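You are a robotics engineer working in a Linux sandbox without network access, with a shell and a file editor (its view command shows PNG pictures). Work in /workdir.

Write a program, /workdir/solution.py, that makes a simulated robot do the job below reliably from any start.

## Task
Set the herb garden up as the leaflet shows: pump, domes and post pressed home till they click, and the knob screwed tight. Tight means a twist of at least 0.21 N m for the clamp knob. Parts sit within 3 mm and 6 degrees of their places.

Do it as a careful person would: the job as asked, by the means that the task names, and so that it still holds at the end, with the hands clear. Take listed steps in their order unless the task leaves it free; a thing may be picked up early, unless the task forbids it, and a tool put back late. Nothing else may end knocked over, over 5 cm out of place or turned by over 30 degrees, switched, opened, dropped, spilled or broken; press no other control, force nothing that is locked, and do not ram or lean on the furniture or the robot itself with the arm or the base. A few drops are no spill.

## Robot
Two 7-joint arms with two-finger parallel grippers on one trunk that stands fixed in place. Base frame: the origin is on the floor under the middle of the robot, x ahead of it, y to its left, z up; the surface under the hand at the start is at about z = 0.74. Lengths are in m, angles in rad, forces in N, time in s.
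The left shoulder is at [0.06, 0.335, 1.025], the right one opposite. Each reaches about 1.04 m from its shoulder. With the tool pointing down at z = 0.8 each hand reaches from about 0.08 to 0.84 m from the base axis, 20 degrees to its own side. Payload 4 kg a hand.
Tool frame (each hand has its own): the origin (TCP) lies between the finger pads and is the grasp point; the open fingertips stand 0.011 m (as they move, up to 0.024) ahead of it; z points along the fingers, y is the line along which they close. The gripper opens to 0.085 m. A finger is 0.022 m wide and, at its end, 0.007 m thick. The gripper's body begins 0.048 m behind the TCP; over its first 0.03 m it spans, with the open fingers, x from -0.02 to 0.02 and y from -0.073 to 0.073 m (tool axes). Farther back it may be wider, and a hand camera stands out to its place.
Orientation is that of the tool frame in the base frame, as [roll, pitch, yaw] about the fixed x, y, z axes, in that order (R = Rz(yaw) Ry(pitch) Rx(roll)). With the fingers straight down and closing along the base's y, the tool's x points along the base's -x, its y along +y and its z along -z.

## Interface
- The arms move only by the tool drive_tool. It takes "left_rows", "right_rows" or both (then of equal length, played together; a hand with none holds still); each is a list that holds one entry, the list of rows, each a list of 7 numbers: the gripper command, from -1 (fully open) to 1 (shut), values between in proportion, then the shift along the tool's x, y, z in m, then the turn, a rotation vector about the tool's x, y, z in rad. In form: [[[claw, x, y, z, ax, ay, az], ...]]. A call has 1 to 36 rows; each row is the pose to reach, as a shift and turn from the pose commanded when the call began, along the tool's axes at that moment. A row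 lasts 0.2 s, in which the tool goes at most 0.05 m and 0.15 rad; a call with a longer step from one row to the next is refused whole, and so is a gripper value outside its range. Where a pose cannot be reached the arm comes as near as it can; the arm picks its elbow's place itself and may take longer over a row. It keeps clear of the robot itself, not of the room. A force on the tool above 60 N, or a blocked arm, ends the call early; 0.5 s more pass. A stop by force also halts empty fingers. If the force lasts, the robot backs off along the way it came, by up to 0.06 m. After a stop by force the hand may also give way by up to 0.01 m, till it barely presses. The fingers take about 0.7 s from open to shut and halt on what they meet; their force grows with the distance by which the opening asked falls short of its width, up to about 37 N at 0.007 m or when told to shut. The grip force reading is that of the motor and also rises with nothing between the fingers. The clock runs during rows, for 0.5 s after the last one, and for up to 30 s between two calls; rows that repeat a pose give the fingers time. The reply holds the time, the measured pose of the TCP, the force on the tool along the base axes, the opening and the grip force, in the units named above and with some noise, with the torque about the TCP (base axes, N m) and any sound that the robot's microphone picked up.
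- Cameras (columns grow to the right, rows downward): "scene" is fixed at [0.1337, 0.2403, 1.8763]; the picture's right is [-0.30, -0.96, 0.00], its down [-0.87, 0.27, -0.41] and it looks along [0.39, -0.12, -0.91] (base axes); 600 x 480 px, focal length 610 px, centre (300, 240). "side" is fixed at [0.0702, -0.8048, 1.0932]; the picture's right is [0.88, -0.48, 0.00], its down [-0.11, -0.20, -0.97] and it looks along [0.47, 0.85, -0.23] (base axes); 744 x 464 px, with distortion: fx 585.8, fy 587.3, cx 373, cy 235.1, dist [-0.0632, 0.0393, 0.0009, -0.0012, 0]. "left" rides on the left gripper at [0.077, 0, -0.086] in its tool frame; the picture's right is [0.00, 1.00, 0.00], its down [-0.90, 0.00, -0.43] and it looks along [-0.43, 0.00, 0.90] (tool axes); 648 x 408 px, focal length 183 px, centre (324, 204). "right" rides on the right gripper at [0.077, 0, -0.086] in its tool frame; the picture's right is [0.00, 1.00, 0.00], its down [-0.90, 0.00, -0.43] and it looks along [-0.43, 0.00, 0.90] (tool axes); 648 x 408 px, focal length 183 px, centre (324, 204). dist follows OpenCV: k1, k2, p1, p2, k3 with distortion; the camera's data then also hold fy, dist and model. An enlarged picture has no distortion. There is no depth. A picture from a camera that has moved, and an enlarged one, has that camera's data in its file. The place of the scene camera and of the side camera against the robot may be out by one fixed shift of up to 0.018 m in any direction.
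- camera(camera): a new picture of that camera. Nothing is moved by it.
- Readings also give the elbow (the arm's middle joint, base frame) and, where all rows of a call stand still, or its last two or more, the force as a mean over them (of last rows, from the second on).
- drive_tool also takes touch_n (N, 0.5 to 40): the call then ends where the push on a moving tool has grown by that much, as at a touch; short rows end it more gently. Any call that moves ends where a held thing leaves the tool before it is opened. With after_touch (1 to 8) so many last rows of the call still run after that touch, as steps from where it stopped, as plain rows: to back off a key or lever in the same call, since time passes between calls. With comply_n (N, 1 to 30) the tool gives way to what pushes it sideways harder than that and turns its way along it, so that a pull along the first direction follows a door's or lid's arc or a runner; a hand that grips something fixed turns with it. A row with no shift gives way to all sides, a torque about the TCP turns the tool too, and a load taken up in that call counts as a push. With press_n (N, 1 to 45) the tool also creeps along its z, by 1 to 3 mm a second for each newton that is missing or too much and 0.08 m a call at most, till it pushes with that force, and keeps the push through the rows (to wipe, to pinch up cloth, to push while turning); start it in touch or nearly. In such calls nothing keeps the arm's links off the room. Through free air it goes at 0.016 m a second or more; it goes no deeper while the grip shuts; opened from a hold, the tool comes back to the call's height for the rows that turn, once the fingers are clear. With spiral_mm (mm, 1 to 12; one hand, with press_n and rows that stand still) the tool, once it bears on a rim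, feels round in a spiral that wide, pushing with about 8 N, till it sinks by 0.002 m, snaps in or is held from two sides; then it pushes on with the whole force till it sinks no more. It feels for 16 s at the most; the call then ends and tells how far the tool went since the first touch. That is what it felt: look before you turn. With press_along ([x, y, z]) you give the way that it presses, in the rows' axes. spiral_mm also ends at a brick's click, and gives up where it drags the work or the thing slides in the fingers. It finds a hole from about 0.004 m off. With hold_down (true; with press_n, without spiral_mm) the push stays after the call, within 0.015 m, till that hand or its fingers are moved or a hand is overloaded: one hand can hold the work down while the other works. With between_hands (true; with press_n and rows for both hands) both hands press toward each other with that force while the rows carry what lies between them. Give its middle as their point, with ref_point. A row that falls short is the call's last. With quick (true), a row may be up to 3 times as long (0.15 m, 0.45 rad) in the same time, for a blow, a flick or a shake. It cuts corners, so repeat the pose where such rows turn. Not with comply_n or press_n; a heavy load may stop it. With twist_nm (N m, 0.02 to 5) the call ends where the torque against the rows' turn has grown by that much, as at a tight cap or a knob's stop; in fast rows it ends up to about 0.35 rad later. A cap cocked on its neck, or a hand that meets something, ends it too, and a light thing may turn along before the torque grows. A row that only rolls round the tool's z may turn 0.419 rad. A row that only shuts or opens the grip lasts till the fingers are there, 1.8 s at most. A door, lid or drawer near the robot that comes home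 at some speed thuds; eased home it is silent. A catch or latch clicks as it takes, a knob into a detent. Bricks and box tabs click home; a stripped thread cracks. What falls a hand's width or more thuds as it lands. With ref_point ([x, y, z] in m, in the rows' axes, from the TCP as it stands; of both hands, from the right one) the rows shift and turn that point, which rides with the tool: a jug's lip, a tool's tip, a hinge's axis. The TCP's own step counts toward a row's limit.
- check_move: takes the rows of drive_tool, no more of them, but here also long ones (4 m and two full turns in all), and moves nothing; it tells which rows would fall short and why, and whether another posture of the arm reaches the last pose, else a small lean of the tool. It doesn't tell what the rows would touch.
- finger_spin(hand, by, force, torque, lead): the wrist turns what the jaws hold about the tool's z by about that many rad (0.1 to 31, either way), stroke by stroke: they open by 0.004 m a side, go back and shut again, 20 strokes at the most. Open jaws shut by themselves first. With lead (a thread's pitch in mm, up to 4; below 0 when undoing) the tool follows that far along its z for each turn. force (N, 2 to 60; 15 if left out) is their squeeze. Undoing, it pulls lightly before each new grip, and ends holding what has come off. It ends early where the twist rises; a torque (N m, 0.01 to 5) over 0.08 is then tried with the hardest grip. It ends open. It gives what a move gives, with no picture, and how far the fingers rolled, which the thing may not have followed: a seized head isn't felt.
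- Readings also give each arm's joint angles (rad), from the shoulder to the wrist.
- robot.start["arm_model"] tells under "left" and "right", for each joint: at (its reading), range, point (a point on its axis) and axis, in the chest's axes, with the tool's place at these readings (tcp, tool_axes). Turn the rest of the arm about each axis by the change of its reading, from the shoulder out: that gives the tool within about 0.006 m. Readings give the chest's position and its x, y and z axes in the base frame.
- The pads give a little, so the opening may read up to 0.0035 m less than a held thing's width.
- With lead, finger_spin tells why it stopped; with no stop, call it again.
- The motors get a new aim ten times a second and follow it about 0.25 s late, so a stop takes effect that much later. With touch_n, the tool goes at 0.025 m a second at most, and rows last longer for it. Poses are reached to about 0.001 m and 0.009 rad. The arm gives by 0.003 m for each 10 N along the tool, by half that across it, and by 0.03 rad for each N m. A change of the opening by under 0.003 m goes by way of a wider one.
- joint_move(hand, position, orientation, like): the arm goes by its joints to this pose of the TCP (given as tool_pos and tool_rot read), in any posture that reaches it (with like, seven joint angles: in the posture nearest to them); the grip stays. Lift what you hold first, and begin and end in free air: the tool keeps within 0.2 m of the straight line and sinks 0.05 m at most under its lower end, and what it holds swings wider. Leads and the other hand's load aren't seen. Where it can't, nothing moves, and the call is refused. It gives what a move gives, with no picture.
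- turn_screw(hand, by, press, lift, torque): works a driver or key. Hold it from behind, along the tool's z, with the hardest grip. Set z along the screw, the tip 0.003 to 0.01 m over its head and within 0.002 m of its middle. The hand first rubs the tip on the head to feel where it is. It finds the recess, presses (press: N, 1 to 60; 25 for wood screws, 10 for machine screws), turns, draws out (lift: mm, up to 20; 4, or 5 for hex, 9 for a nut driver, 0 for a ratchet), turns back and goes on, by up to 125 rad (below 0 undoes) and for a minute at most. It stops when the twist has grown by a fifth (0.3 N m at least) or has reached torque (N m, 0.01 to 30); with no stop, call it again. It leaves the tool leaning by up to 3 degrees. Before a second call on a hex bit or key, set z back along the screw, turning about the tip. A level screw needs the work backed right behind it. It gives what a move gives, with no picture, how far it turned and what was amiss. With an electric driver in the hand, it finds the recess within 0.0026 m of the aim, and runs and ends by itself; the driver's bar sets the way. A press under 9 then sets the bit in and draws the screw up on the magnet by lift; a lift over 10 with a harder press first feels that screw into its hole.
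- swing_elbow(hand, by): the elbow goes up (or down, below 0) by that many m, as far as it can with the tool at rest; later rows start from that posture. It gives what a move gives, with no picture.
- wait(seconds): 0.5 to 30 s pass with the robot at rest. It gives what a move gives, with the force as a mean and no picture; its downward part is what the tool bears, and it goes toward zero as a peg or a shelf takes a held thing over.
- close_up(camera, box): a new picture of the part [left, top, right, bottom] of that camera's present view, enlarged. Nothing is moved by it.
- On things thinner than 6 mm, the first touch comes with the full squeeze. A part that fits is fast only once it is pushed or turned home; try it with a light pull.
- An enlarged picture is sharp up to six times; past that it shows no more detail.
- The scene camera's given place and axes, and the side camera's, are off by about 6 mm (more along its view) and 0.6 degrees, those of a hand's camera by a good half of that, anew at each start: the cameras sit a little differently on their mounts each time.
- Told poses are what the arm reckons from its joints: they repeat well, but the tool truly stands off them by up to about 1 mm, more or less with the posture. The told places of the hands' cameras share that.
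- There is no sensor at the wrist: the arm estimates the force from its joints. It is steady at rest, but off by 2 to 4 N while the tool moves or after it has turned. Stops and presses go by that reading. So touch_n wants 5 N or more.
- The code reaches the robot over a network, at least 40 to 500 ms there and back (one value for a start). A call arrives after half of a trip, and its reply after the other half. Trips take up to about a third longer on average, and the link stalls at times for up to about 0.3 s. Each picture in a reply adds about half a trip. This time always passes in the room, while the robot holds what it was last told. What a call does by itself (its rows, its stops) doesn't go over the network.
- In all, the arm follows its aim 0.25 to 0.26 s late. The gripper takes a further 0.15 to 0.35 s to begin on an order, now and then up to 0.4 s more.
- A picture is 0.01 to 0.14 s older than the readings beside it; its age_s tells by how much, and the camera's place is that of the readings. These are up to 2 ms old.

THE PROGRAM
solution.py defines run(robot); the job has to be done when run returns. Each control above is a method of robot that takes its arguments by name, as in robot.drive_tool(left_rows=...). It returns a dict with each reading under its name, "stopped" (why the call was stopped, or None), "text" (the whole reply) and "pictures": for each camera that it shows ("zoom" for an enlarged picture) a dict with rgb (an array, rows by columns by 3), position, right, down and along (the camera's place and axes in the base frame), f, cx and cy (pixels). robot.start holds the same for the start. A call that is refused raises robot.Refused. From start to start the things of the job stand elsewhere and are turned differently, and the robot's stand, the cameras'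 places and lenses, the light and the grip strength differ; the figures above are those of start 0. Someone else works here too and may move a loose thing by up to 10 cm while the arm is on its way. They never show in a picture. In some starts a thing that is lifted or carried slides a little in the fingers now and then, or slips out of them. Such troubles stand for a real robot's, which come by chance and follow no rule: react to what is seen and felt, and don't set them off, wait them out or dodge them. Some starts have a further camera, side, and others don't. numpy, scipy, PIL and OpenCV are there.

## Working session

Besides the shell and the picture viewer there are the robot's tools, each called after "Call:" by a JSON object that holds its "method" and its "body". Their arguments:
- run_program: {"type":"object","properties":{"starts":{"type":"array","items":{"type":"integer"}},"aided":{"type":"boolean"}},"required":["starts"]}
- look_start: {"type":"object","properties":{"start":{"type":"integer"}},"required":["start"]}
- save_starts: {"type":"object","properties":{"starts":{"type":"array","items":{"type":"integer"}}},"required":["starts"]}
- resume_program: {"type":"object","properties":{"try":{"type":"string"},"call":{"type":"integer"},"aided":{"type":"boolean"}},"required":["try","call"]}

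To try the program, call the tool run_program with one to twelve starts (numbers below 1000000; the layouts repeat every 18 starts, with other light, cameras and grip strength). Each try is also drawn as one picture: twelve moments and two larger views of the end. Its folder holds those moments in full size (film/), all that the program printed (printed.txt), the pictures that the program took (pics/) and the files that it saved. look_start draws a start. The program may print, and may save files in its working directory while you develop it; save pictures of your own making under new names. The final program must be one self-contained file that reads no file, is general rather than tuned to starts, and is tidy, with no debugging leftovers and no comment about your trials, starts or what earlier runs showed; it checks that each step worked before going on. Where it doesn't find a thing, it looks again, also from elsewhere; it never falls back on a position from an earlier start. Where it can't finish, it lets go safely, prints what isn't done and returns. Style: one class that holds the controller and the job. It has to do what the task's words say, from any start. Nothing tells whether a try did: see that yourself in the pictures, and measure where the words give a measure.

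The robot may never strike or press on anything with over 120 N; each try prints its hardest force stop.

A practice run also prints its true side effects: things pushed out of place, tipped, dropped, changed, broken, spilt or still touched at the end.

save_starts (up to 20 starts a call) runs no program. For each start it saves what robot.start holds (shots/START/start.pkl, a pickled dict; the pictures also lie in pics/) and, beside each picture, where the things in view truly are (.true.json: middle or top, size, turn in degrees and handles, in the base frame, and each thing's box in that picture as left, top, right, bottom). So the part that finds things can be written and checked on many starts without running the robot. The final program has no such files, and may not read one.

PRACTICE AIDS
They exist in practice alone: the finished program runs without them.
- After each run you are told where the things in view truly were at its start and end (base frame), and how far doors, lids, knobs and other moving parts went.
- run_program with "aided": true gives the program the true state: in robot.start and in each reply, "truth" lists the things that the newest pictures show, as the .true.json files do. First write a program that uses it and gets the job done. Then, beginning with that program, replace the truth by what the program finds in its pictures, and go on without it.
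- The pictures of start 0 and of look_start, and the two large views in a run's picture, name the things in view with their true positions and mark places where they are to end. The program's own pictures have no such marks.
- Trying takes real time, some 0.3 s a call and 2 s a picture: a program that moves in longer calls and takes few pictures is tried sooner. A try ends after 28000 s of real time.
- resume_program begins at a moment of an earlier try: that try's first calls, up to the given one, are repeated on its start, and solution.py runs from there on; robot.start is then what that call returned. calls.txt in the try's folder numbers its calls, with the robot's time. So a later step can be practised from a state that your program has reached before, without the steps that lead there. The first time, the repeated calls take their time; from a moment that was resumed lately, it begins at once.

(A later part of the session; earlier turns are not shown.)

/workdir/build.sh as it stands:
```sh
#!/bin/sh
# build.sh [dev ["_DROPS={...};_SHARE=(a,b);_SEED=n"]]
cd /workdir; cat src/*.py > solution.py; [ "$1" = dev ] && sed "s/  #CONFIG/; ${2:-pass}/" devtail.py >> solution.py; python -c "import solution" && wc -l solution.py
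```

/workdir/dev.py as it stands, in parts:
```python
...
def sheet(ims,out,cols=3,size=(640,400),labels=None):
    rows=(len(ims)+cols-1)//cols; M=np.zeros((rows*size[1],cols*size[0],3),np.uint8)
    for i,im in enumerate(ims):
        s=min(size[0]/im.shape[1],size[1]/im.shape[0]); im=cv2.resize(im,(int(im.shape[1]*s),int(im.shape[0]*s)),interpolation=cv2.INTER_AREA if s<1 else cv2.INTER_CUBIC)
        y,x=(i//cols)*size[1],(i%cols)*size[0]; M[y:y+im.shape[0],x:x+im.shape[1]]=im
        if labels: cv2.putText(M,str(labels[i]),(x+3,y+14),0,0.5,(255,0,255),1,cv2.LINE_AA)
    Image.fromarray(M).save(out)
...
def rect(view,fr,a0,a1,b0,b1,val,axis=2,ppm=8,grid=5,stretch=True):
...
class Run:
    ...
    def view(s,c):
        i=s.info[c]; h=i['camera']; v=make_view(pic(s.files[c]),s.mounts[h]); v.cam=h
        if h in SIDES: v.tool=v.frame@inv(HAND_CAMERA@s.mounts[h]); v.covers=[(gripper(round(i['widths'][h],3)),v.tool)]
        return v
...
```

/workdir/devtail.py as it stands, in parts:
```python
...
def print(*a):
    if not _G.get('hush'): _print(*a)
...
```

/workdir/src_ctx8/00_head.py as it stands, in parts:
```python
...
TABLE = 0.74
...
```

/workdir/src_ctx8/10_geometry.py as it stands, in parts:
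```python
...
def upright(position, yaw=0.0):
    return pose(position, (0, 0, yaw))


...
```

```bash
cd /workdir && sed -n 420,812p src/50_robot.py; cat devtail.py; cat dev.py
```

```text
    def move_aside(self, part, keep_free=()):
        """Stands a part on a free place or, failing that, lays it there; False if no hand can get at it."""
        for rest in part.kind.rests:
            places, surcharges = spare_places(part, rest, [*self.bodies(part), *keep_free, *self.shunned])
            transfer = self.plan(part, places, HOVER, surcharges)
            if transfer:
                if self.take(transfer):
                    self.lift(transfer)
                    self.set_down(transfer.target)
                return True
        return False

    def make_room(self, part):
        """Moves the nearest loose part out of the way of the hand that is to take this one."""
        middle = middle_of(part)
        loose = [thing for thing in self.things if thing.kind.grips and thing is not part and thing is not self.tank]
        gaps = [distance_to(thing.kind.body, thing.frame, [middle])[0] for thing in loose]
        if not any(self.move_aside(loose[i], [(ELBOW_ROOM, pose(middle))]) for i in np.argsort(gaps) if gaps[i] < 0.1):
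            self.lose(part)
            raise RuntimeError(f"no hand can get at the {part.kind.name}")

    def unload(self):
        """Puts the held part on the handiest free place, if need be just as it hangs from upright fingers."""
        load, kind, obstacles = self.load, self.load.part.kind, self.bodies()
        hanging = on_table(kind.body, tool_pose((0, 0, 0), 0) @ load.hold)
        rests = [*kind.rests, hanging, raised(hanging, 0.015)]
        spare = [spare_places(load.part, rest, obstacles + self.shunned) for rest in rests]
        if kind.name == "post" and not self.shunned:
            spare = [(turned(block.frame @ IN_BLOCK, 4), 0) for block in self.named("block")] + spare
        for places, surcharges in spare:
            costs = effort(load.hand, places @ inv(load.hold), load.grip.width + WIDER_TO_LEAVE, obstacles, HOVER)
            if np.isfinite(costs.min()):
                self.set_down(places[np.argmin(costs + surcharges)])
                self.doubt(load.part)
                return
        raise RuntimeError(f"there is no place to set the {kind.name} down")

    def lower_load(self):
        """Lowers the held part just where it is until something bears it, and lets go."""
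        load, tool = self.load, self.tool(self.load.hand)
        if self.feel(load.hand, raised(tool, TABLE - tool[2, 3]), 7):
            self.let_go(load.hand, load.grip.width + WIDER_TO_LEAVE)

    def set_down(self, place):
        load, hand = self.load, self.load.hand
        self.shunned.append((DOME, pose(place[:3, 3])))
        self.travel(hand, raised(place @ inv(load.hold), HOVER))
        self.measure_load(self.look(hand, carry(self.tool(hand) @ load.hold, load.part.kind.body.corners)))
        goal = place @ inv(load.hold)
        self.shift(hand, raised(goal, 35 * MM))
        self.feel(hand, raised(goal, -6 * MM), 7, 2 * MM)
        load.part.frame = place
        self.note(load.part)
        self.let_go(hand, load.grip.width + WIDER_TO_TAKE)
        self.shunned.pop()

    # ------------------------------------------------------------ the tank

    def within_reach(self, hand, frame, points):
        """Whether upright fingers easily get to the points of a tank that stands at that pose."""
        wrists = carry(frame, points) + WRIST_TO_TCP * UP
        return norm(wrists - SHOULDERS[hand], axis=1).max() < 0.715

    def plan_pull(self, hand, points):
        """The shortest slide of the tank that brings the points within reach, and the parts in its way."""
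        tank, options = self.tank, []
        others = [(thing, carry(thing.frame, thing.kind.body.points[::5]))
                  for thing in self.things if thing is not tank]
        for angle in np.radians(np.arange(90, 271, 10)):
            way = [shifted(tank.frame, length * np.array([np.cos(angle), np.sin(angle), 0]))
                   for length in np.arange(0, 0.3, 0.01)]
            count = next((k + 2 for k, frame in enumerate(way) if self.within_reach(hand, frame, points)), 0)
            in_way = []
            for thing, outline in others if count else ():
                gaps = [distance_to(TANK, frame, outline).min() for frame in way[:count]]
                if min(gaps) < min(12 * MM, gaps[0] - 2 * MM):
                    in_way.append(thing)
            if count and all(thing.kind.grips for thing in in_way):
                cost = 0.01 * count + sum(0.05 + thing.kind.body.radius for thing in in_way)
                options.append((cost + 0.01 * abs(angle - np.pi), way[:count], in_way))
        if not options:
            raise RuntimeError("the tank can't be brought within reach")
        return min(options, key=lambda option: option[0])[1:]

    def pull_tank(self, hand, points):
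        """One move toward having the tank within reach: clears a part out of its way, or slides it nearer."""
        tank = self.tank
        way, in_way = self.plan_pull(hand, points)
        if in_way:
            self.move_aside(in_way[0], [(TANK, frame) for frame in way[::-2]])
            return
        transfer = self.plan(tank, way[-1:])
        if not transfer:
            raise RuntimeError("no hand can get at the tank")
        if self.take(transfer):
            hand = transfer.hand
            self.feel(hand, shifted(self.tool(hand), (way[-1] - way[0])[:3, 3]), 30)
            tank.frame = shifted(tank.frame, (self.tool(hand) @ transfer.hold - tank.frame)[:3, 3] * (1, 1, 0))
            self.let_go(hand, transfer.opening)
            self.check_things(self.look(hand), tank)

    # ------------------------------------------------------------ seating parts

    def viewpoint(self, step, seat):
        """A tool pose above and beside the seat from which the camera sees it, and the tank, past the held part."""
        load, tank = self.load, self.tank.frame
        rim = carry(tank @ step.host.seat, step.host.kind.body.points)
        rim = rim[distance_to(step.kind.body, tank @ seat, rim) < 8 * MM]
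        brim = carry(tank, TANK.points[TANK.points[:, 2] > 79.5 * MM][::5])
        above = raised(tank @ seat @ inv(load.hold), step.lift)
        offsets = np.vstack([ring(radius, 0, count=12) for radius in (20, 45, 75, 105)])
        tools = np.array([shifted(above, offset) for offset in offsets])
        gaps = clearances(hand_balls(load.grip.width, load), tools, self.bodies()).min(axis=1)
        costs = 0.1 * strain(load.hand, tools) + 0.1 * excess(gaps, 12 * MM, 5 * MM) + 4 * norm(offsets, axis=1)
        for k, tool in enumerate(tools):
            covers = [(step.kind.body, tool @ load.hold), (gripper(load.grip.width), tool)] + self.bodies()
            lens = self.lens_at(load.hand, tool)
            for points, enough in ((rim, 1), (brim, 0.45)):
                shown = in_picture(lens, project(lens, points), 20) & in_sight(points, covers, lens.eye)
                costs[k] -= min(shown.mean(), enough)
        return (tools[costs.argmin()] if np.isfinite(costs.min()) else above), rim

    def measure_seat(self, view, step, rim, needed):
        """The tank's pose as the step's seat has it, whose bearer has some play; None without the needed score."""
        tank, host, views, play = self.tank, step.host, [view], 2 * MM
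        if step.kind.body.radius > LONG:        # a view that takes in all of such a part shows its seat small
            views, play = [view, self.look(self.load.hand, rim, margin=30)], 4 * MM
        views = covered(views, [(step.kind.body, view.tool @ self.load.hold)] + self.bodies(tank))
        tank.frame, score = follow(views, tank.kind, tank.frame, 8 * MM)
        if score < needed:
            return None
        spread = (play, play, 0, 0, 0, 0.01 if host.kind.name == "deck" else 0)
        frame, score = fit(covered(views[-1:], self.members(host)), host.kind.body, tank.frame @ host.seat, spread)
        return frame @ inv(host.seat) if score > STILL_THERE else tank.frame

    def find_tank_again(self):
        """Looks for the tank from the scene camera, with the part still in the hand."""
        tank, view = self.tank, make_view(self.scene_picture(), self.mounts["scene"])
        self.forget(tank)
        self.find([view], tank.kind, area_round(tank.frame[:3, 3], 0.2), FOUND)
        if not self.named("tank"):
            self.note(tank)

    def push_home(self, step, goal):
        """Lowers the held part, feels round if it catches on a rim, and presses it; True once it is home."""
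        def clicked():
            return self.latched > latched

        def caught():
            return not clicked() and (self.tool(hand) - goal)[2, 3] > step.home

        hand, latched = self.load.hand, self.latched
        if not self.feel(hand, raised(goal, step.entry), 8, 3 * MM):
            self.feel(hand, raised(goal, -6 * MM), 7, 1.5 * MM)
        if step.kind.clicks and step.kind.body.radius < LONG and caught():      # the click ends the spiral
            down = -self.aim(hand)[2, :3]
            self.drive(hand, [self.aim(hand)] * 2, press_n=9, spiral_mm=4, press_along=down.tolist())
        for k in range(12):
            if caught():
                beside = shifted(goal, 0.8 * MM * k ** 0.5 * np.array([np.cos(2.4 * k), np.sin(2.4 * k), 0]))
                lifted = raised(self.tool(hand), 3 * MM)
                above = raised(beside, (lifted - goal)[2, 3])
                self.drive(hand, [lifted, lifted, above])
                self.feel(hand, raised(beside, -6 * MM), 10 if step.kind.clicks else 8, 1.5 * MM)
        for force in (14, 22, 30):
            deeper = raised(self.tool(hand), -(6 + 0.4 * force) * MM)
            if not step.kind.clicks or clicked() or caught() or not self.feel(hand, deeper, force, 2 * MM):
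                break
        return clicked() if step.kind.clicks else abs((self.tool(hand) - goal)[2, 3]) < step.home

    def centre(self, step):
        """Slides the seated part to its true place, so that the play of the loose parts under it does not add up."""
        hand, tank = self.load.hand, self.tank.frame
        view = self.look(hand, carry(tank, TANK.corners))
        covers = [(step.kind.body, view.tool @ self.load.hold)] + self.members(self.built[0])
        tank, tank_score = fit(covered([view], covers), TANK, tank, (3 * MM, 3 * MM, 3 * MM, 0, 0, 0.015))
        place = tank @ step.seat
        frame, score = fit(covered([view], self.members()), step.kind.body, place, (3 * MM, 3 * MM, 0, 0, 0, 0))
        if min(score, tank_score) > FOUND:
            self.feel(hand, shifted(self.tool(hand), (place - frame)[:3, 3] + 0.3 * MM * UP), 7)

    def seat_load(self, step):
        """Brings the held part to its seat, with fresh measurements for each try, and leaves it there."""
        load, hand = self.load, self.load.hand
        seat = turned_like(step.seat, step.kind.symmetry, inv(self.tank.frame) @ load.target)
        needed = SURE
        for _ in range(4):
            planned, (tool, rim) = self.tank.frame, self.viewpoint(step, seat)
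            self.travel(hand, tool)
            view = self.look(hand, np.vstack([rim, carry(tool @ load.hold, step.kind.body.corners)]), margin=30)
            self.measure_load(view)
            tank = self.measure_seat(view, step, rim, needed)
            if tank is None:
                self.find_tank_again()
                needed = STILL_THERE
            if tank is None or norm((tank - planned)[:3, 3]) > 15 * MM:
                continue
            goal = tank @ seat @ inv(load.hold)
            self.shift(hand, raised(goal, step.lift))
            if self.push_home(step, goal):
                if step.kind.name == "dome":
                    self.centre(step)
                elif step.kind.clicks:      # a light push stays on, lest the opening fingers tug it out of its catch
                    self.drive(hand, [raised(self.tool(hand), -1.5 * MM)] * 2)
                drift = (self.tool(hand) - goal)[:3, 3] * (1, 1, 0)
                self.let_go(hand, load.grip.width + WIDER_TO_LEAVE, max(step.lift, 0.04))
                return shifted(tank @ seat @ step.sag, drift / 2)
            self.shift(hand, raised(goal, step.lift))
        raise RuntimeError(f"the {step.kind.name} does not go onto its seat")

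    def check_seated(self, hand, step, place):
        """Makes sure by sight that a part which gives no click has stayed where it was left."""
        view = self.look(hand, carry(place, step.kind.body.corners), margin=25)
        spread = (2.5 * MM, 2.5 * MM, 6 * MM, 0.08, 0.08, 0.03)
        frame, score = fit(covered([view], self.bodies()), step.kind.body, place, spread)
        too_high = step.kind.body.radius > LONG and carry(frame - place, step.kind.body.corners)[:, 2].max() > 8 * MM
        if step.doubts < 2 and (score < FOUND or too_high):
            step.doubts += 1
            self.astray[step.kind.name] = place[:3, 3]
            raise RuntimeError(f"the {step.kind.name} does not sit as it should")

    def sprung(self):
        """The built parts with a catch, the latest first, if one of them was heard to spring out of it."""
        steps = [step for step in self.built[::-1] if step.kind.clicks]
        return steps if self.latched < len(steps) else []

    def press_again(self, step):
        """Presses on top of a built part with shut fingers, until it clicks."""
        step.doubts += 1
        above = carry(self.tank.frame @ step.seat, 2 * step.kind.body.middle + 0.025 * UP)
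        hand, latched = self.nearer_hand(above), self.latched
        tools = np.array([tool_pose(above, heading, tilt) @ pose(-fingertip(0) * UP)
                          for heading, tilt in product(np.radians(np.arange(0, 360, 15)), np.radians([0, 12, 25]))])
        costs = effort(hand, tools, 0, self.bodies(), HOVER) + 30 * tools[:, 2, 2]
        if np.isinf(costs.min()):
            raise RuntimeError(f"the {step.kind.name} can't be pressed again")
        tool, self.openings[hand] = tools[costs.argmin()], 0
        self.travel(hand, raised(tool, HOVER))
        self.feel(hand, tool, 12)
        for force in (15, 24):
            if self.latched == latched:
                self.feel(hand, raised(tool, -0.04), force, 2 * MM)
        self.shift(hand, raised(tool, HOVER))

    def note_built(self, step):
        self.to_do = [other for other in self.to_do if other is not step]
        self.built.append(step)
        self.patience, self.astray, self.misses, self.failed = PATIENCE, {}, [], []
        closed = any(other.kind.name == "deck" for other in self.built)
        body = joined([(other.kind.body, other.seat @ other.sag) for other in self.built])
        grips = KINDS["tank"].grips[:1 if closed else None]
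        self.tank.kind = self.kinds["tank"] = kind_of("tank", body, grips=grips)

    def next_steps(self):
        """The leaflet's next step, for each seat that it has left."""
        return [step for step in self.to_do if step.kind is self.to_do[0].kind]

    def advance(self):
        """One move toward the leaflet's next step: on the tank, on the part's way, or the step itself."""
< truncated lines 261-372 >
... it, the job goes on or is wound up safely."""
        try:
            move(*arguments)
        except Exception as setback:
            print("Setback:", setback)

    def run(self):
        while (not self.square or self.sprung()) and self.patience > 0:
            self.patience -= 1
            self.attempt(self.next_move)
        for move in (self.unload, self.unload, self.lower_load):
            if self.load:
                self.attempt(move)
        self.attempt(self.park)
        left = [step.kind.name for step in self.to_do]
        left += ["pressing a sprung catch home"] * bool(self.sprung())
        left += ["tightening the knob"] * (not self.tight) + ["setting the hood square"] * (not self.square)
        print("Not done: " + ", ".join(left) if left else "Done: all parts are home and the knob is tight.")


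def run(robot):
    Gardener(robot).run()


# ======================= dev logging =======================
_DROPS = {}; _SHARE = (0.0, 0.4); _SEED = 0; _POPS = {}  #CONFIG
import sys, time, functools, pickle
np.set_printoptions(precision=3, suppress=True, linewidth=200)
_G = {'truth': [], 'n': 0, 'pics': {}}
def _p(f): return '[%.1f %.1f %.1f|y%.1f l%.1f]' % (*(f[:3, 3] / MM), np.degrees(yaw_of(f)), np.degrees(np.arccos(np.clip(f[2, 2], -1, 1))))
def _d(f): return '(%.1f %.1f %.1f|%.1f %.1f %.1f)' % (*(f[:3, 3] / MM), *np.degrees(turn_of(f)))
def _true(name, body, f):
    if name == 'tank': body = TANK
    c = carry(f, body.middle); L = [t for t in _G['truth'] if t['name'].split()[-1] == name]
    if not L: return ''
    t = min(L, key=lambda t: norm(c - t['centre'])); e = (c - t['centre']) / MM; k = KINDS[name].symmetry if name in KINDS else 4
    return ' ERR(%.1f %.1f %.1f%s tilt%s)' % (*e, ' y%.1f' % np.degrees(wrap((yaw_of(f) - np.radians(t['yaw'])) * k) / k) if k < ROUND else '', t['tilt'])
class _R:
    def __init__(s, r): s._r = r; s.start = r.start; s.Refused = r.Refused
    def __getattr__(s, n):
        def f(**kw):
            g = _G['g']
            if n == 'drive_tool' and g.load and _G.get('drop') and 'touch_n' not in kw and len(kw.get(g.load.hand + '_rows', [[]])[0]) > 5:
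                _G['drop'] -= 1
                if not _G['drop']:
                    rows = kw[g.load.hand + '_rows'][0]; k = int(_RND.uniform(*_SHARE) * len(rows)); print('  INJECT', g.load.part.kind.name, k, len(rows))
                    op = 1 - 2 * (g.load.grip.width + 0.012) / WIDEST
                    s._r.drive_tool(**{g.load.hand + '_rows': [rows[:k] + [[op] + r[1:] for r in (rows[k:k + 4] + rows[-1:] * 4)[:4]]]}); _G['n'] += 1
                    for _ in range(2): s._r.drive_tool(**{g.load.hand + '_rows': [[[op] + [0] * 6]]}); _G['n'] += 1
                    kw = {g.load.hand + '_rows': [[[1] + [0] * 6]]}
            r = getattr(s._r, n)(**kw); _G['n'] += 1
            if r.get('pictures'): _G['truth'] = r.get('truth', []); _G['pic'] = _G['n']; g = _G['g']; _G['pics'][_G['n']] = dict(truth=_G['truth'], camera=kw['camera'], mounts=dict(g.mounts), things=[(t.kind.name, t.frame) for t in g.things], widths={h: g.width(h) for h in SIDES}, hold=g.load and g.load.hold, built=[(b.kind.name, b.seat) for b in g.built])
            if 'time' in r: _G['t'] = r['time']
            if n not in ('camera', 'close_up', 'wait'):
                h = kw.get('hand') or [k[:-5] for k in kw if k.endswith('_rows')][0]
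                x = [l.replace('the force on the tool changed by as much as was asked', 'TOUCH').split('; the commanded')[0][:250] for l in r['text'].split('\n') if not l.startswith(('left_', 'right_', 'time', 'chest')) and 'joints allow' not in l]
                print('      #%d t%.1f %s %s' % (_G['n'], r['time'], h[0], n[:5]), len(kw.get(h + '_rows', [[]])[0]), kw.get('touch_n', 'SPIRAL' if 'spiral_mm' in kw else ''), r[h + '_tool_pos'], 'F', r[h + '_contact_force'], 'w', r[h + '_grip_width'], *(['T', r[h + '_wrist_torque']] if n == 'finger_spin' else []), 'q', np.round(r[h + '_joint angles'], 1), *x)
            return r
        return f
def _wrap(name, before=None, after=None):
    fn = getattr(Gardener, name)
    def g(self, *a, **k):
        c = before(self, *a) if before else None
        r = fn(self, *a, **k)
        if after: after(self, r, c, *a)
        return r
    setattr(Gardener, name, g)
_names = {id(v): k for k, v in list(globals().items()) if isinstance(v, Record) and hasattr(v, 'solids')}
_ml = Gardener.measure_load
def _measure_load(s, view):
    _G['quiet'] = 1; _G['scores'] = []; h = s.load.hold; _ml(s, view); _G['quiet'] = 0; k = s.load.part.kind
    print('   load', k.name, 'pic', _G.get('pic'), '%.2f/%.2f' % (_G['scores'][0], max(_G['scores'][1:])), _d(inv(h) @ s.load.hold), _true(k.name, k.body, view.tool @ s.load.hold))
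Gardener.measure_load = _measure_load
_fit, _settle, _search, _bt, _sm = fit, settle, search, best_transfer, solve_mount
def fit(views, body, frame, *a, **k):
    r = _fit(views, body, frame, *a, **k); n = _names.get(id(body), 'tank').lower(); _G.setdefault('scores', []).append(r[1])
    if not _G.get('quiet') and n != 'shut_fingers': print('   fit', n, 'pic', _G.get('pic'), '%.2f' % r[1], _d(inv(frame) @ r[0]), _true(n, body, r[0]))
    return r
def settle(view, kind, frame, *a, **k):
    q = _G.get('quiet'); _G['quiet'] = 1; r = _settle(view, kind, frame, *a, **k); _G['quiet'] = q
    if not q: print('   settle', kind.name, 'pic', _G.get('pic'), '%.2f' % r[1], 'col %.2f %.2f' % colour_share(view, kind, r[0]), _d(inv(frame) @ r[0]), _true(kind.name, kind.body, r[0]))
    return r
def search(view, kind, *a, **k):
    t = time.process_time(); _G['quiet'] = 1; r = _search(view, kind, *a, **k); _G['quiet'] = 0
    print('   search', kind.name, 'x%d' % len(view), 'pic', _G.get('pic'), *['%.2f%s%s' % (s, _p(f), _true(kind.name, kind.body, f) if _G['g'].first_place is not None else '') for f, s in r], '%.1fs' % (time.process_time() - t)); return r
_follow = follow
def follow(view, kind, frame, *a):
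    t = time.process_time(); _G['hush'] = 1; r = _follow(view, kind, frame, *a); _G['hush'] = 0
    print('   settle', kind.name, 'pic', _G.get('pic'), '%.2f' % r[1], 'col %.2f %.2f' % colour_share(view, kind, r[0]), _d(inv(frame) @ r[0]), _true(kind.name, kind.body, r[0]), '%.1fs' % (time.process_time() - t)); return r
_print = print
def print(*a):
    if not _G.get('hush'): _print(*a)
_wrap('press_again', None, lambda s, r, c, step: print('  AGAIN', step.kind.name, s.latched))
def best_transfer(part, *a):
    t = time.process_time(); r = _bt(part, *a)
    if r:
        g = part.frame @ r.grasp; e = r.target @ inv(r.hold)
        print('  PLAN', part.kind.name, _p(part.frame), r.hand, 'grip', r.grip.point / MM, 'head %.0f>%.0f tilt %.0f>%.0f' % tuple(np.degrees([heading_of(g), heading_of(e), np.arcsin(g[2, 0]), np.arcsin(e[2, 0])])), 'to', _p(r.target), 'cost %.1f %.1fs' % (r.cost, time.process_time() - t), '#%d' % _G['n'])
    else: print('  PLAN', part.kind.name, _p(part.frame), 'NONE')
    return r
def solve_mount(*a):
    r = _sm(*a); print('  MOUNT', _d(r[0]), 'err %.2f' % (r[2] * 1000)); return r
_wrap('push_home', None, lambda s, r, c, step, goal, *a: print('  PUSH', step.kind.name, r, 'click', s.latched, 'off', _d(inv(goal @ s.load.hold) @ s.tool(s.load.hand) @ s.load.hold), '#%d t%.0f' % (_G['n'], _G['t'])))
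_wrap('take', None, lambda s, r, c, t: print('  TAKE', r, 'w %.1f' % (s.width(t.hand) / MM)))
def _scene(s, r, c):
    if s.first_place is not None:
        print('  TRUTH', s.missing(), *[(t['name'].split()[-1], t['centre'], t['tilt'], t['foot_top_z'][0]) for t in _G['truth'] if t['name'].split()[-1] in s.missing() or t['tilt'] > 4 and 'leaf' not in t['name']])
_wrap('scene_picture', None, _scene)
def _lift(s, t):
    n = t.part.kind.name
    if _DROPS.get(n, 0) > 0 and stands(t.part.frame) and _G.get('dropped') != len(s.built): _DROPS[n] -= 1; _G["drop"] = 2; _G["dropped"] = len(s.built)
    else: _G["drop"] = 0
_wrap('lift', _lift)
def _pop(s, r, c, step, goal):
    n, h, k = step.kind.name, s.load.hand, s.latched
    if r and _POPS.get(n, 0) > 0:
        _POPS[n] -= 1; t = s.tool(h)
        for j in range(1, 9):
            s.drive(h, [raised(t, j * MM)] * 3)
            if s.latched < k: break
        print('  POPPED', n, j, k - s.latched)
_wrap('push_home', None, _pop)
_wrap('measure_hood', None, lambda s, r, c: print('  HOOD %.1f' % -np.degrees(r[1])))
def _attempt(move, *a):
    import traceback
    try: move(*a)
    except Exception as e:
        print('Setback:', e)
        if not isinstance(e, RuntimeError): print(traceback.format_exc())
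Gardener.attempt = staticmethod(_attempt)
def run(robot):
    global _RND; _RND = np.random.default_rng(int(robot.start['left_tool_pos'][0] * 1e4) + _SEED)
    out = sys.stdout; sys.stdout = open('log.txt', 'w', buffering=1)
    g = _G['g'] = Gardener(_R(robot))
    try:
        g.run()
    finally: pickle.dump(_G['pics'], open('dev.pkl', 'wb')); print('END left', [s.kind.name for s in g.to_do], 'tight', g.tight, 'cpu %.0f' % time.process_time()); sys.stdout = out
import os; os.environ["OPENBLAS_NUM_THREADS"]="1"; os.environ["OMP_NUM_THREADS"]="1"
import glob,json,os,sys
from PIL import Image
for _f in sorted(glob.glob('/workdir/src/*.py')): exec(compile(open(_f).read(),_f,'exec'))
np.set_printoptions(precision=4,suppress=True,linewidth=170)
CAMF=np.eye(4); CAMF[:3,3]=[0.0768,0,-0.0865]; CAMF[:3,:3]=Rotation.from_matrix(np.array([[0,1,0],[-0.90283,0,-0.43],[-0.43,0,0.90283]]).T).as_matrix()
def pic(f):
    p=json.load(open(f[:-4]+'.json')); p['rgb']=np.array(Image.open(f).convert('RGB')); return p
def draw(view,items,k=2,crop=False,gamma=1):
    im=cv2.resize((255*(view.rgb/255)**gamma).astype(np.uint8),None,fx=k,fy=k,interpolation=cv2.INTER_CUBIC); A=[]
    for (body,fr),c in zip(items,[(255,0,0),(0,255,255),(255,255,0),(255,0,255)]*9):
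        P,_=visible_edges(view,body,fr)
        for u in (project(view,carry(fr,P))+0.5)*k-0.5: cv2.circle(im,(int(u[0]*16),int(u[1]*16)),12,c,-1,cv2.LINE_AA,4); A.append(u)
    if crop and A:
        lo=np.maximum(np.min(A,0)-30,0).astype(int); hi=(np.max(A,0)+30).astype(int); im=im[lo[1]:hi[1],lo[0]:hi[0]]
    return im
def sheet(ims,out,cols=3,size=(640,400),labels=None):
    rows=(len(ims)+cols-1)//cols; M=np.zeros((rows*size[1],cols*size[0],3),np.uint8)
    for i,im in enumerate(ims):
        s=min(size[0]/im.shape[1],size[1]/im.shape[0]); im=cv2.resize(im,(int(im.shape[1]*s),int(im.shape[0]*s)),interpolation=cv2.INTER_AREA if s<1 else cv2.INTER_CUBIC)
        y,x=(i//cols)*size[1],(i%cols)*size[0]; M[y:y+im.shape[0],x:x+im.shape[1]]=im
        if labels: cv2.putText(M,str(labels[i]),(x+3,y+14),0,0.5,(255,0,255),1,cv2.LINE_AA)
    Image.fromarray(M).save(out)
def backp(view,uv,fr=np.eye(4),axis=2,val=0):
    "pixel -> point (mm) on plane axis=val (mm) of frame fr"
    e=carry(inv(fr),view.eye); d=fr[:3,:3].T@view.frame[:3,:3]@np.r_[(np.array(uv)-view.centre)/view.f,1]
    return ((e+d*(val*MM-e[axis])/d[axis])/MM).round(2)
def rect(view,fr,a0,a1,b0,b1,val,axis=2,ppm=8,grid=5,stretch=True):
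    "rectified picture of a plane of frame fr with mm ticks"
    a=np.arange(a0,a1,1/ppm); b=np.arange(b1,b0,-1/ppm); A,B=np.meshgrid(a,b); L=[A,B]; L.insert(axis,np.full_like(A,val))
    im=sample(view.rgb,project(view,carry(fr,np.stack(L,-1)*MM)))
    if stretch: lo,hi=np.percentile(im,[1,99]); im=np.clip((im-lo)/(hi-lo),0,1)**stretch*255
    im=np.ascontiguousarray(im.astype(np.uint8))
    for x in range(int(np.ceil(a0/grid))*grid,int(a1),grid):
        u=int(round((x-a0)*ppm)); cv2.putText(im,str(x),(u-8,im.shape[0]-4),0,0.35,(255,0,255),1,cv2.LINE_AA)
        for y in range(int(np.ceil(b0/grid))*grid,int(b1),grid):
            v=int(round((b1-y)*ppm)); cv2.drawMarker(im,(u,v),(255,0,0),0,3); cv2.putText(im,str(y),(0,v+4),0,0.35,(255,0,255),1)
    return im
def peaks(view,fr,p0,p1,thr=0.02,w=2):
    "edge positions (mm) along a line in frame fr"
    p0=np.array(p0,float);p1=np.array(p1,float); n=int(norm(p1-p0)*10); ax=np.argmax(abs(p1-p0))
    P=p0+(p1-p0)*np.linspace(0,1,n+1)[:,None]; uv=project(view,carry(fr,P*MM)); d=uv[-1]-uv[0]; ppm=norm(d)/n; d/=norm(d)
    c=np.mean([sample(view.rgb,(uv+k*d[::-1]*(1,-1))[None]) for k in range(-w,w+1)],0)[0]; s=max(0.7/ppm,1)
    lv=ndimage.gaussian_filter1d(c,4*s,axis=0); g=ndimage.gaussian_filter1d(c,s,axis=0,order=1)*2.5*np.hypot(s,1.1/ppm)
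    m=norm(tones_of(lv+.01*g)-tones_of(lv),axis=-1)*100
    return ' '.join('%.1f(%.2f)'%(P[i,ax],m[i]) for i in range(2,n-1) if m[i]>thr and m[i]==m[max(0,i-4):i+5].max())
def mosaic(files):
    P=[pic(f) for f in files]; p=dict(P[0]); p['rgb']=np.vstack([np.hstack([P[0]['rgb'],P[1]['rgb']]),np.hstack([P[2]['rgb'],P[3]['rgb']])]); return p
OFFS={'tank':.018,'hood':.030}
def true_things(T):
    out=[]
    for t in T:
        n=t['name'].split()[-1]; f=upright([*t['centre'][:2],t['foot_top_z'][0]],np.radians(t['yaw']))@pose((0,-OFFS.get(n,0),0)); out.append((n,f))
    return out
def scene_of(s):
    if s<=10: return mosaic(sorted(glob.glob(f'runs/010_start{s}/pics/*zoom.png'))[4:]), json.load(open(f'runs/010_start{s}/truth.json'))
    P=[pic(f) for f in sorted(glob.glob(f'runs/011_start{s}/pics/*zoom.png'))[2:6]]; p=dict(P[0]); im=np.zeros((952,1190,3),np.uint8)
    for q in P:
        x,y=int(round(p['cx']-q['cx'])),int(round(p['cy']-q['cy'])); im[y:y+480,x:x+600]=q['rgb']
    p['rgb']=im; return p, json.load(open(f'runs/011_start{s}/truth.json'))
def pics_of(run):
    calls=[int(l.split()[0]) for l in open(f'{run}/calls.txt') if l.split() and l.split()[-1] in('camera','close_up')]
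    files=sorted([f for f in glob.glob(f'{run}/pics/*.png') if not os.path.basename(f).startswith('000_')],key=lambda f:int(os.path.basename(f).split('_')[0]))
    assert len(calls)==len(files),(len(calls),len(files))
    return dict(zip(calls,files))
import pickle
class Run:
    def __init__(s,name): s.d='runs/'+name; s.files=pics_of(s.d); s.info=pickle.load(open(s.d+'/dev.pkl','rb')); s.mounts=s.info[max(s.info)]['mounts']
    def view(s,c):
        i=s.info[c]; h=i['camera']; v=make_view(pic(s.files[c]),s.mounts[h]); v.cam=h
        if h in SIDES: v.tool=v.frame@inv(HAND_CAMERA@s.mounts[h]); v.covers=[(gripper(round(i['widths'][h],3)),v.tool)]
        return v
    def true(s,c,name): return [f for n,f in true_things(s.info[c]['truth']) if n==name]
def _bodies(R,c,skip=()):
    I=R.info[c]; B={**{k:K.body for k,K in KINDS.items()},'block':BLOCK,'leaflet':LEAFLET}; B['tank']=joined([(B[n],s) for n,s in I['built']])
    return [(B[n],f) for n,f in I['things'] if n not in skip]
def _scene(R,c):
    P=[pic(R.files[c+k]) for k in range(5)]; p={**P[0],'rgb':np.vstack([np.hstack([P[1]['rgb'],P[3]['rgb']]),np.hstack([P[2]['rgb'],P[4]['rgb']])]),**{k:2*P[0][k] for k in('f','cx','cy')}}
    return make_view(p,R.mounts['scene'])
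Run.bodies=_bodies; Run.scene=_scene; Run.scenes=lambda R:[c for c in sorted(R.info) if R.info[c]['camera']=='scene'][::5]
```

```bash
cd /workdir && sed -n 676,795p src/50_robot.py; cat tools/insp.py; cat tools/show.py
```

```text
        return [step for step in self.to_do if step.kind is self.to_do[0].kind]

    def advance(self):
        """One move toward the leaflet's next step: on the tank, on the part's way, or the step itself."""
        self.survey()
        name, tank = self.to_do[0].kind.name, self.tank
        if name in UPRIGHT_WORK:
            carried, points = UPRIGHT_WORK[name]
            hand = "left" if self.named(carried)[0].frame[1, 3] > 0 else "right"
            if not self.within_reach(hand, tank.frame, points):
                self.pull_tank(hand, points)
                return
        for step, part in product(self.next_steps(), self.named(name)):
            if not step.kind.clicks and sits_at(part, tank.frame @ step.seat @ step.sag):
                self.forget(part)
                self.note_built(step)
                return
        step = min(self.next_steps(), key=lambda step: (tank.frame @ step.seat)[1, 3])
        part = min(self.named(name), key=lambda thing: (stands(thing.frame), thing.frame[1, 3]))
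        seats, transfer = turned(tank.frame @ step.seat, part.kind.symmetry), None
        if stands(part.frame) or name == "post":
            transfer = self.plan(part, seats, step.lift)
        if not transfer:
            if not self.move_aside(part):
                self.make_room(part)
        elif self.take(transfer):
            self.lift(transfer)
            place = self.seat_load(step)
            if not step.kind.clicks:
                self.check_seated(transfer.hand, step, place)
            self.note_built(step)

    def spin(self, hand, tool, angle, torque):
        """Turns the knob on by that angle at the most; True once the twist has reached the torque."""
        for roll in (self.reading[f"{hand}_joint angles"][6] / 2, 0):      # the wrist unwinds the way it came
            self.feel(hand, tool @ pose(turn=(0, 0, roll)), 12)
        self.reading = self.call("finger_spin", hand=hand, by=angle, force=20, torque=torque, lead=1.0)
        return "torque" in (self.reading["stopped"] or "")

    def tighten(self):
        """Spins the knob down its stud until the twist is well above what the leaflet asks."""
        step = self.built[-1]
        knob, grip = self.tank.frame @ step.seat, step.kind.grips[0]
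        hand = self.nearer_hand(knob[:3, 3])
        x, y, _ = knob[:3, 3] - SHOULDERS[hand]
        grasp = inv(knob) @ tool_pose(knob[:3, 3] + fingertip(grip.width) * UP, np.arctan2(y, x))
        self.openings[hand] = grip.width + WIDER_TO_TAKE
        self.travel(hand, raised(knob @ grasp, 0.035))
        view = self.look(hand, carry(knob, KNOB.corners), margin=30)
        knob, score = settle([view], step.kind, knob, 6 * MM)
        if score < STILL_THERE:
            raise RuntimeError("the knob is not on its stud")
        self.tight = any(self.spin(hand, knob @ grasp, 25, TWIST) for _ in range(7))
        if self.tight:
            self.spin(hand, knob @ grasp, 0.8, LAST_NIP)
        self.let_go(hand, self.openings[hand], 0.03)
        if not self.tight:
            raise RuntimeError("the knob does not get tight")

    def measure_hood(self):
        """The hood's pose, and the turn about the post that would set it square to the tank."""
        tank, (first, *_, step, knob) = self.tank, self.built
        hand = self.nearer_hand(tank.frame[:3, 3])
        x, y, _ = tank.frame[:3, 3] - SHOULDERS[hand]
        bearing = upright(SHOULDERS[hand] * (1, 1, 0), np.arctan2(y, x))
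        self.travel(hand, bearing @ tool_pose((min(np.hypot(x, y) - 0.06, 0.55), 0.06 * SIDES[hand], 1.1), SIDES[hand]))
        view = self.look(hand, carry(tank.frame, tank.kind.body.corners))
        pivot, spread = tank.frame @ knob.seat, (5 * MM, 5 * MM, 0, 0, 0, 0.1)
        hood, hood_score = fit([view], HOOD, tank.frame @ step.seat, spread, pivot)
        covers = [(HOOD, hood)] + self.members(first, step, knob)
        frame, score = fit(covered([view], covers), TANK, tank.frame, spread, pivot)
        if min(score, hood_score) < STILL_THERE:
            self.find_tank_again()
            raise RuntimeError("the hood is not where it was left")
        tank.frame = frame
        return hood, yaw_of(inv(hood) @ frame)

    def square_hood(self):
        """Turns the hood back if the knob has taken it along; the knob then has to be tightened again."""
        frame, angle = self.measure_hood()
        self.square = abs(angle) < ASKEW
        if self.square:
            return
        across_bar = [grip for grip in KINDS["hood"].grips if grip.axis == Y]
        hood = Record(kind=changed(KINDS["hood"], grips=across_bar), frame=frame)
        transfer = self.plan(hood, [frame])
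        if not transfer:
            raise RuntimeError("no hand can get at the hood")
        if self.take(transfer):
            hand, pivot, self.tight = transfer.hand, self.tank.frame @ self.built[-1].seat, False
            turn = upright((0, 0, 0), angle + np.sign(angle) * ARM_GIVE)
            self.feel(hand, pivot @ turn @ inv(pivot) @ self.aim(hand), 12)
            self.let_go(hand, transfer.opening)

    # ------------------------------------------------------------ the job

    def next_move(self):
        sprung = [step for step in self.sprung() if step.doubts < 2]
        if self.stuck:
            self.straighten(min(self.stuck))
        elif self.load:
            self.unload()
        elif self.first_place is None:
            self.calibrate()
        elif sprung:
            self.press_again(sprung[0])
        elif self.to_do:
            self.advance()
        elif not self.tight:
            self.tighten()
        else:
            self.square_hood()

    @staticmethod
    def attempt(move, *arguments):
        """Makes a move; whatever goes wrong in it, the job goes on or is wound up safely."""
        try:
            move(*arguments)
        except Exception as setback:
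            print("Setback:", setback)
"insp.py run lastcall name [draw]: repeat a three-view search"
import sys; sys.path.insert(0,'/workdir')
from dev import *
import time
def insp(run,c,name,show=False):
    R=Run(run); cs=[k for k in sorted(R.info) if k<=c][-3:]; I=R.info[c]; V=covered([R.view(k) for k in cs],R.bodies(c)); K=KINDS[name]
    spot=backp(V[1],np.array(V[1].rgb.shape[1::-1])/2,val=780)*MM; tank=[f for n,f in I['things'] if n=='tank'][0]
    seats=[tank@s.seat@s.sag for s in leaflet_steps() if s.kind is K and not any(n==name and np.allclose(b,s.seat) for n,b in I['built'])]
    t=time.time(); r=search(V,K,area_round(spot,.13),6,True,seats)
    print(run,c,[(t['centre'],t['tilt']) for t in I['truth'] if name in t['name']],*['%.2f %s l%.0f;'%(s,(carry(f,K.body.middle)/MM).round(),np.degrees(np.arccos(f[2,2]))) for f,s in r],'%.0fs'%(time.time()-t))
    if show: sheet([draw(v,[(K.body,f) for f,s in r[:2]]) for v in V],'v/s.png',3,(500,315))
if __name__=='__main__': insp(sys.argv[1],int(sys.argv[2]),sys.argv[3],len(sys.argv)>4)
"usage: show.py run cols call..."
import sys; sys.path.insert(0,'/workdir')
from dev import *
run=glob.glob(f'runs/{sys.argv[1]}*')[0] if not os.path.isdir('runs/'+sys.argv[1]) else 'runs/'+sys.argv[1]
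P=pics_of(run); cs=[int(a) for a in sys.argv[3:]]; cols=int(sys.argv[2])
sheet([pic(P[c])['rgb'] for c in cs],'v/s.png',cols,(648,408) if cols<3 else (500,315),cs)
```

```bash
cd /workdir && ./build.sh && cp -r src src_ctx9 && python - <<'E'
exec(open('dev.py').read())
R=Run('040_start78')
ims=[]
for c in (509,511,513):
    v=R.view(c); t=[t for t in R.info[c]['truth'] if 'knob' in t['name']][0]
    print(t['centre'],t['tilt'],t['foot_top_z'])
    f=upright([*t['centre'][:2],TABLE])
    ims.append(rect(v,f,-25,25,-25,25,20,ppm=9))
sheet(ims,'v/s.png',3,(450,450))
E
```

```text
1814 solution.py
[0.346, 0.155, 0.75] 180 [0.74, 0.76]
[0.346, 0.155, 0.75] 180 [0.74, 0.76]
[0.346, 0.155, 0.75] 180 [0.74, 0.76]
```

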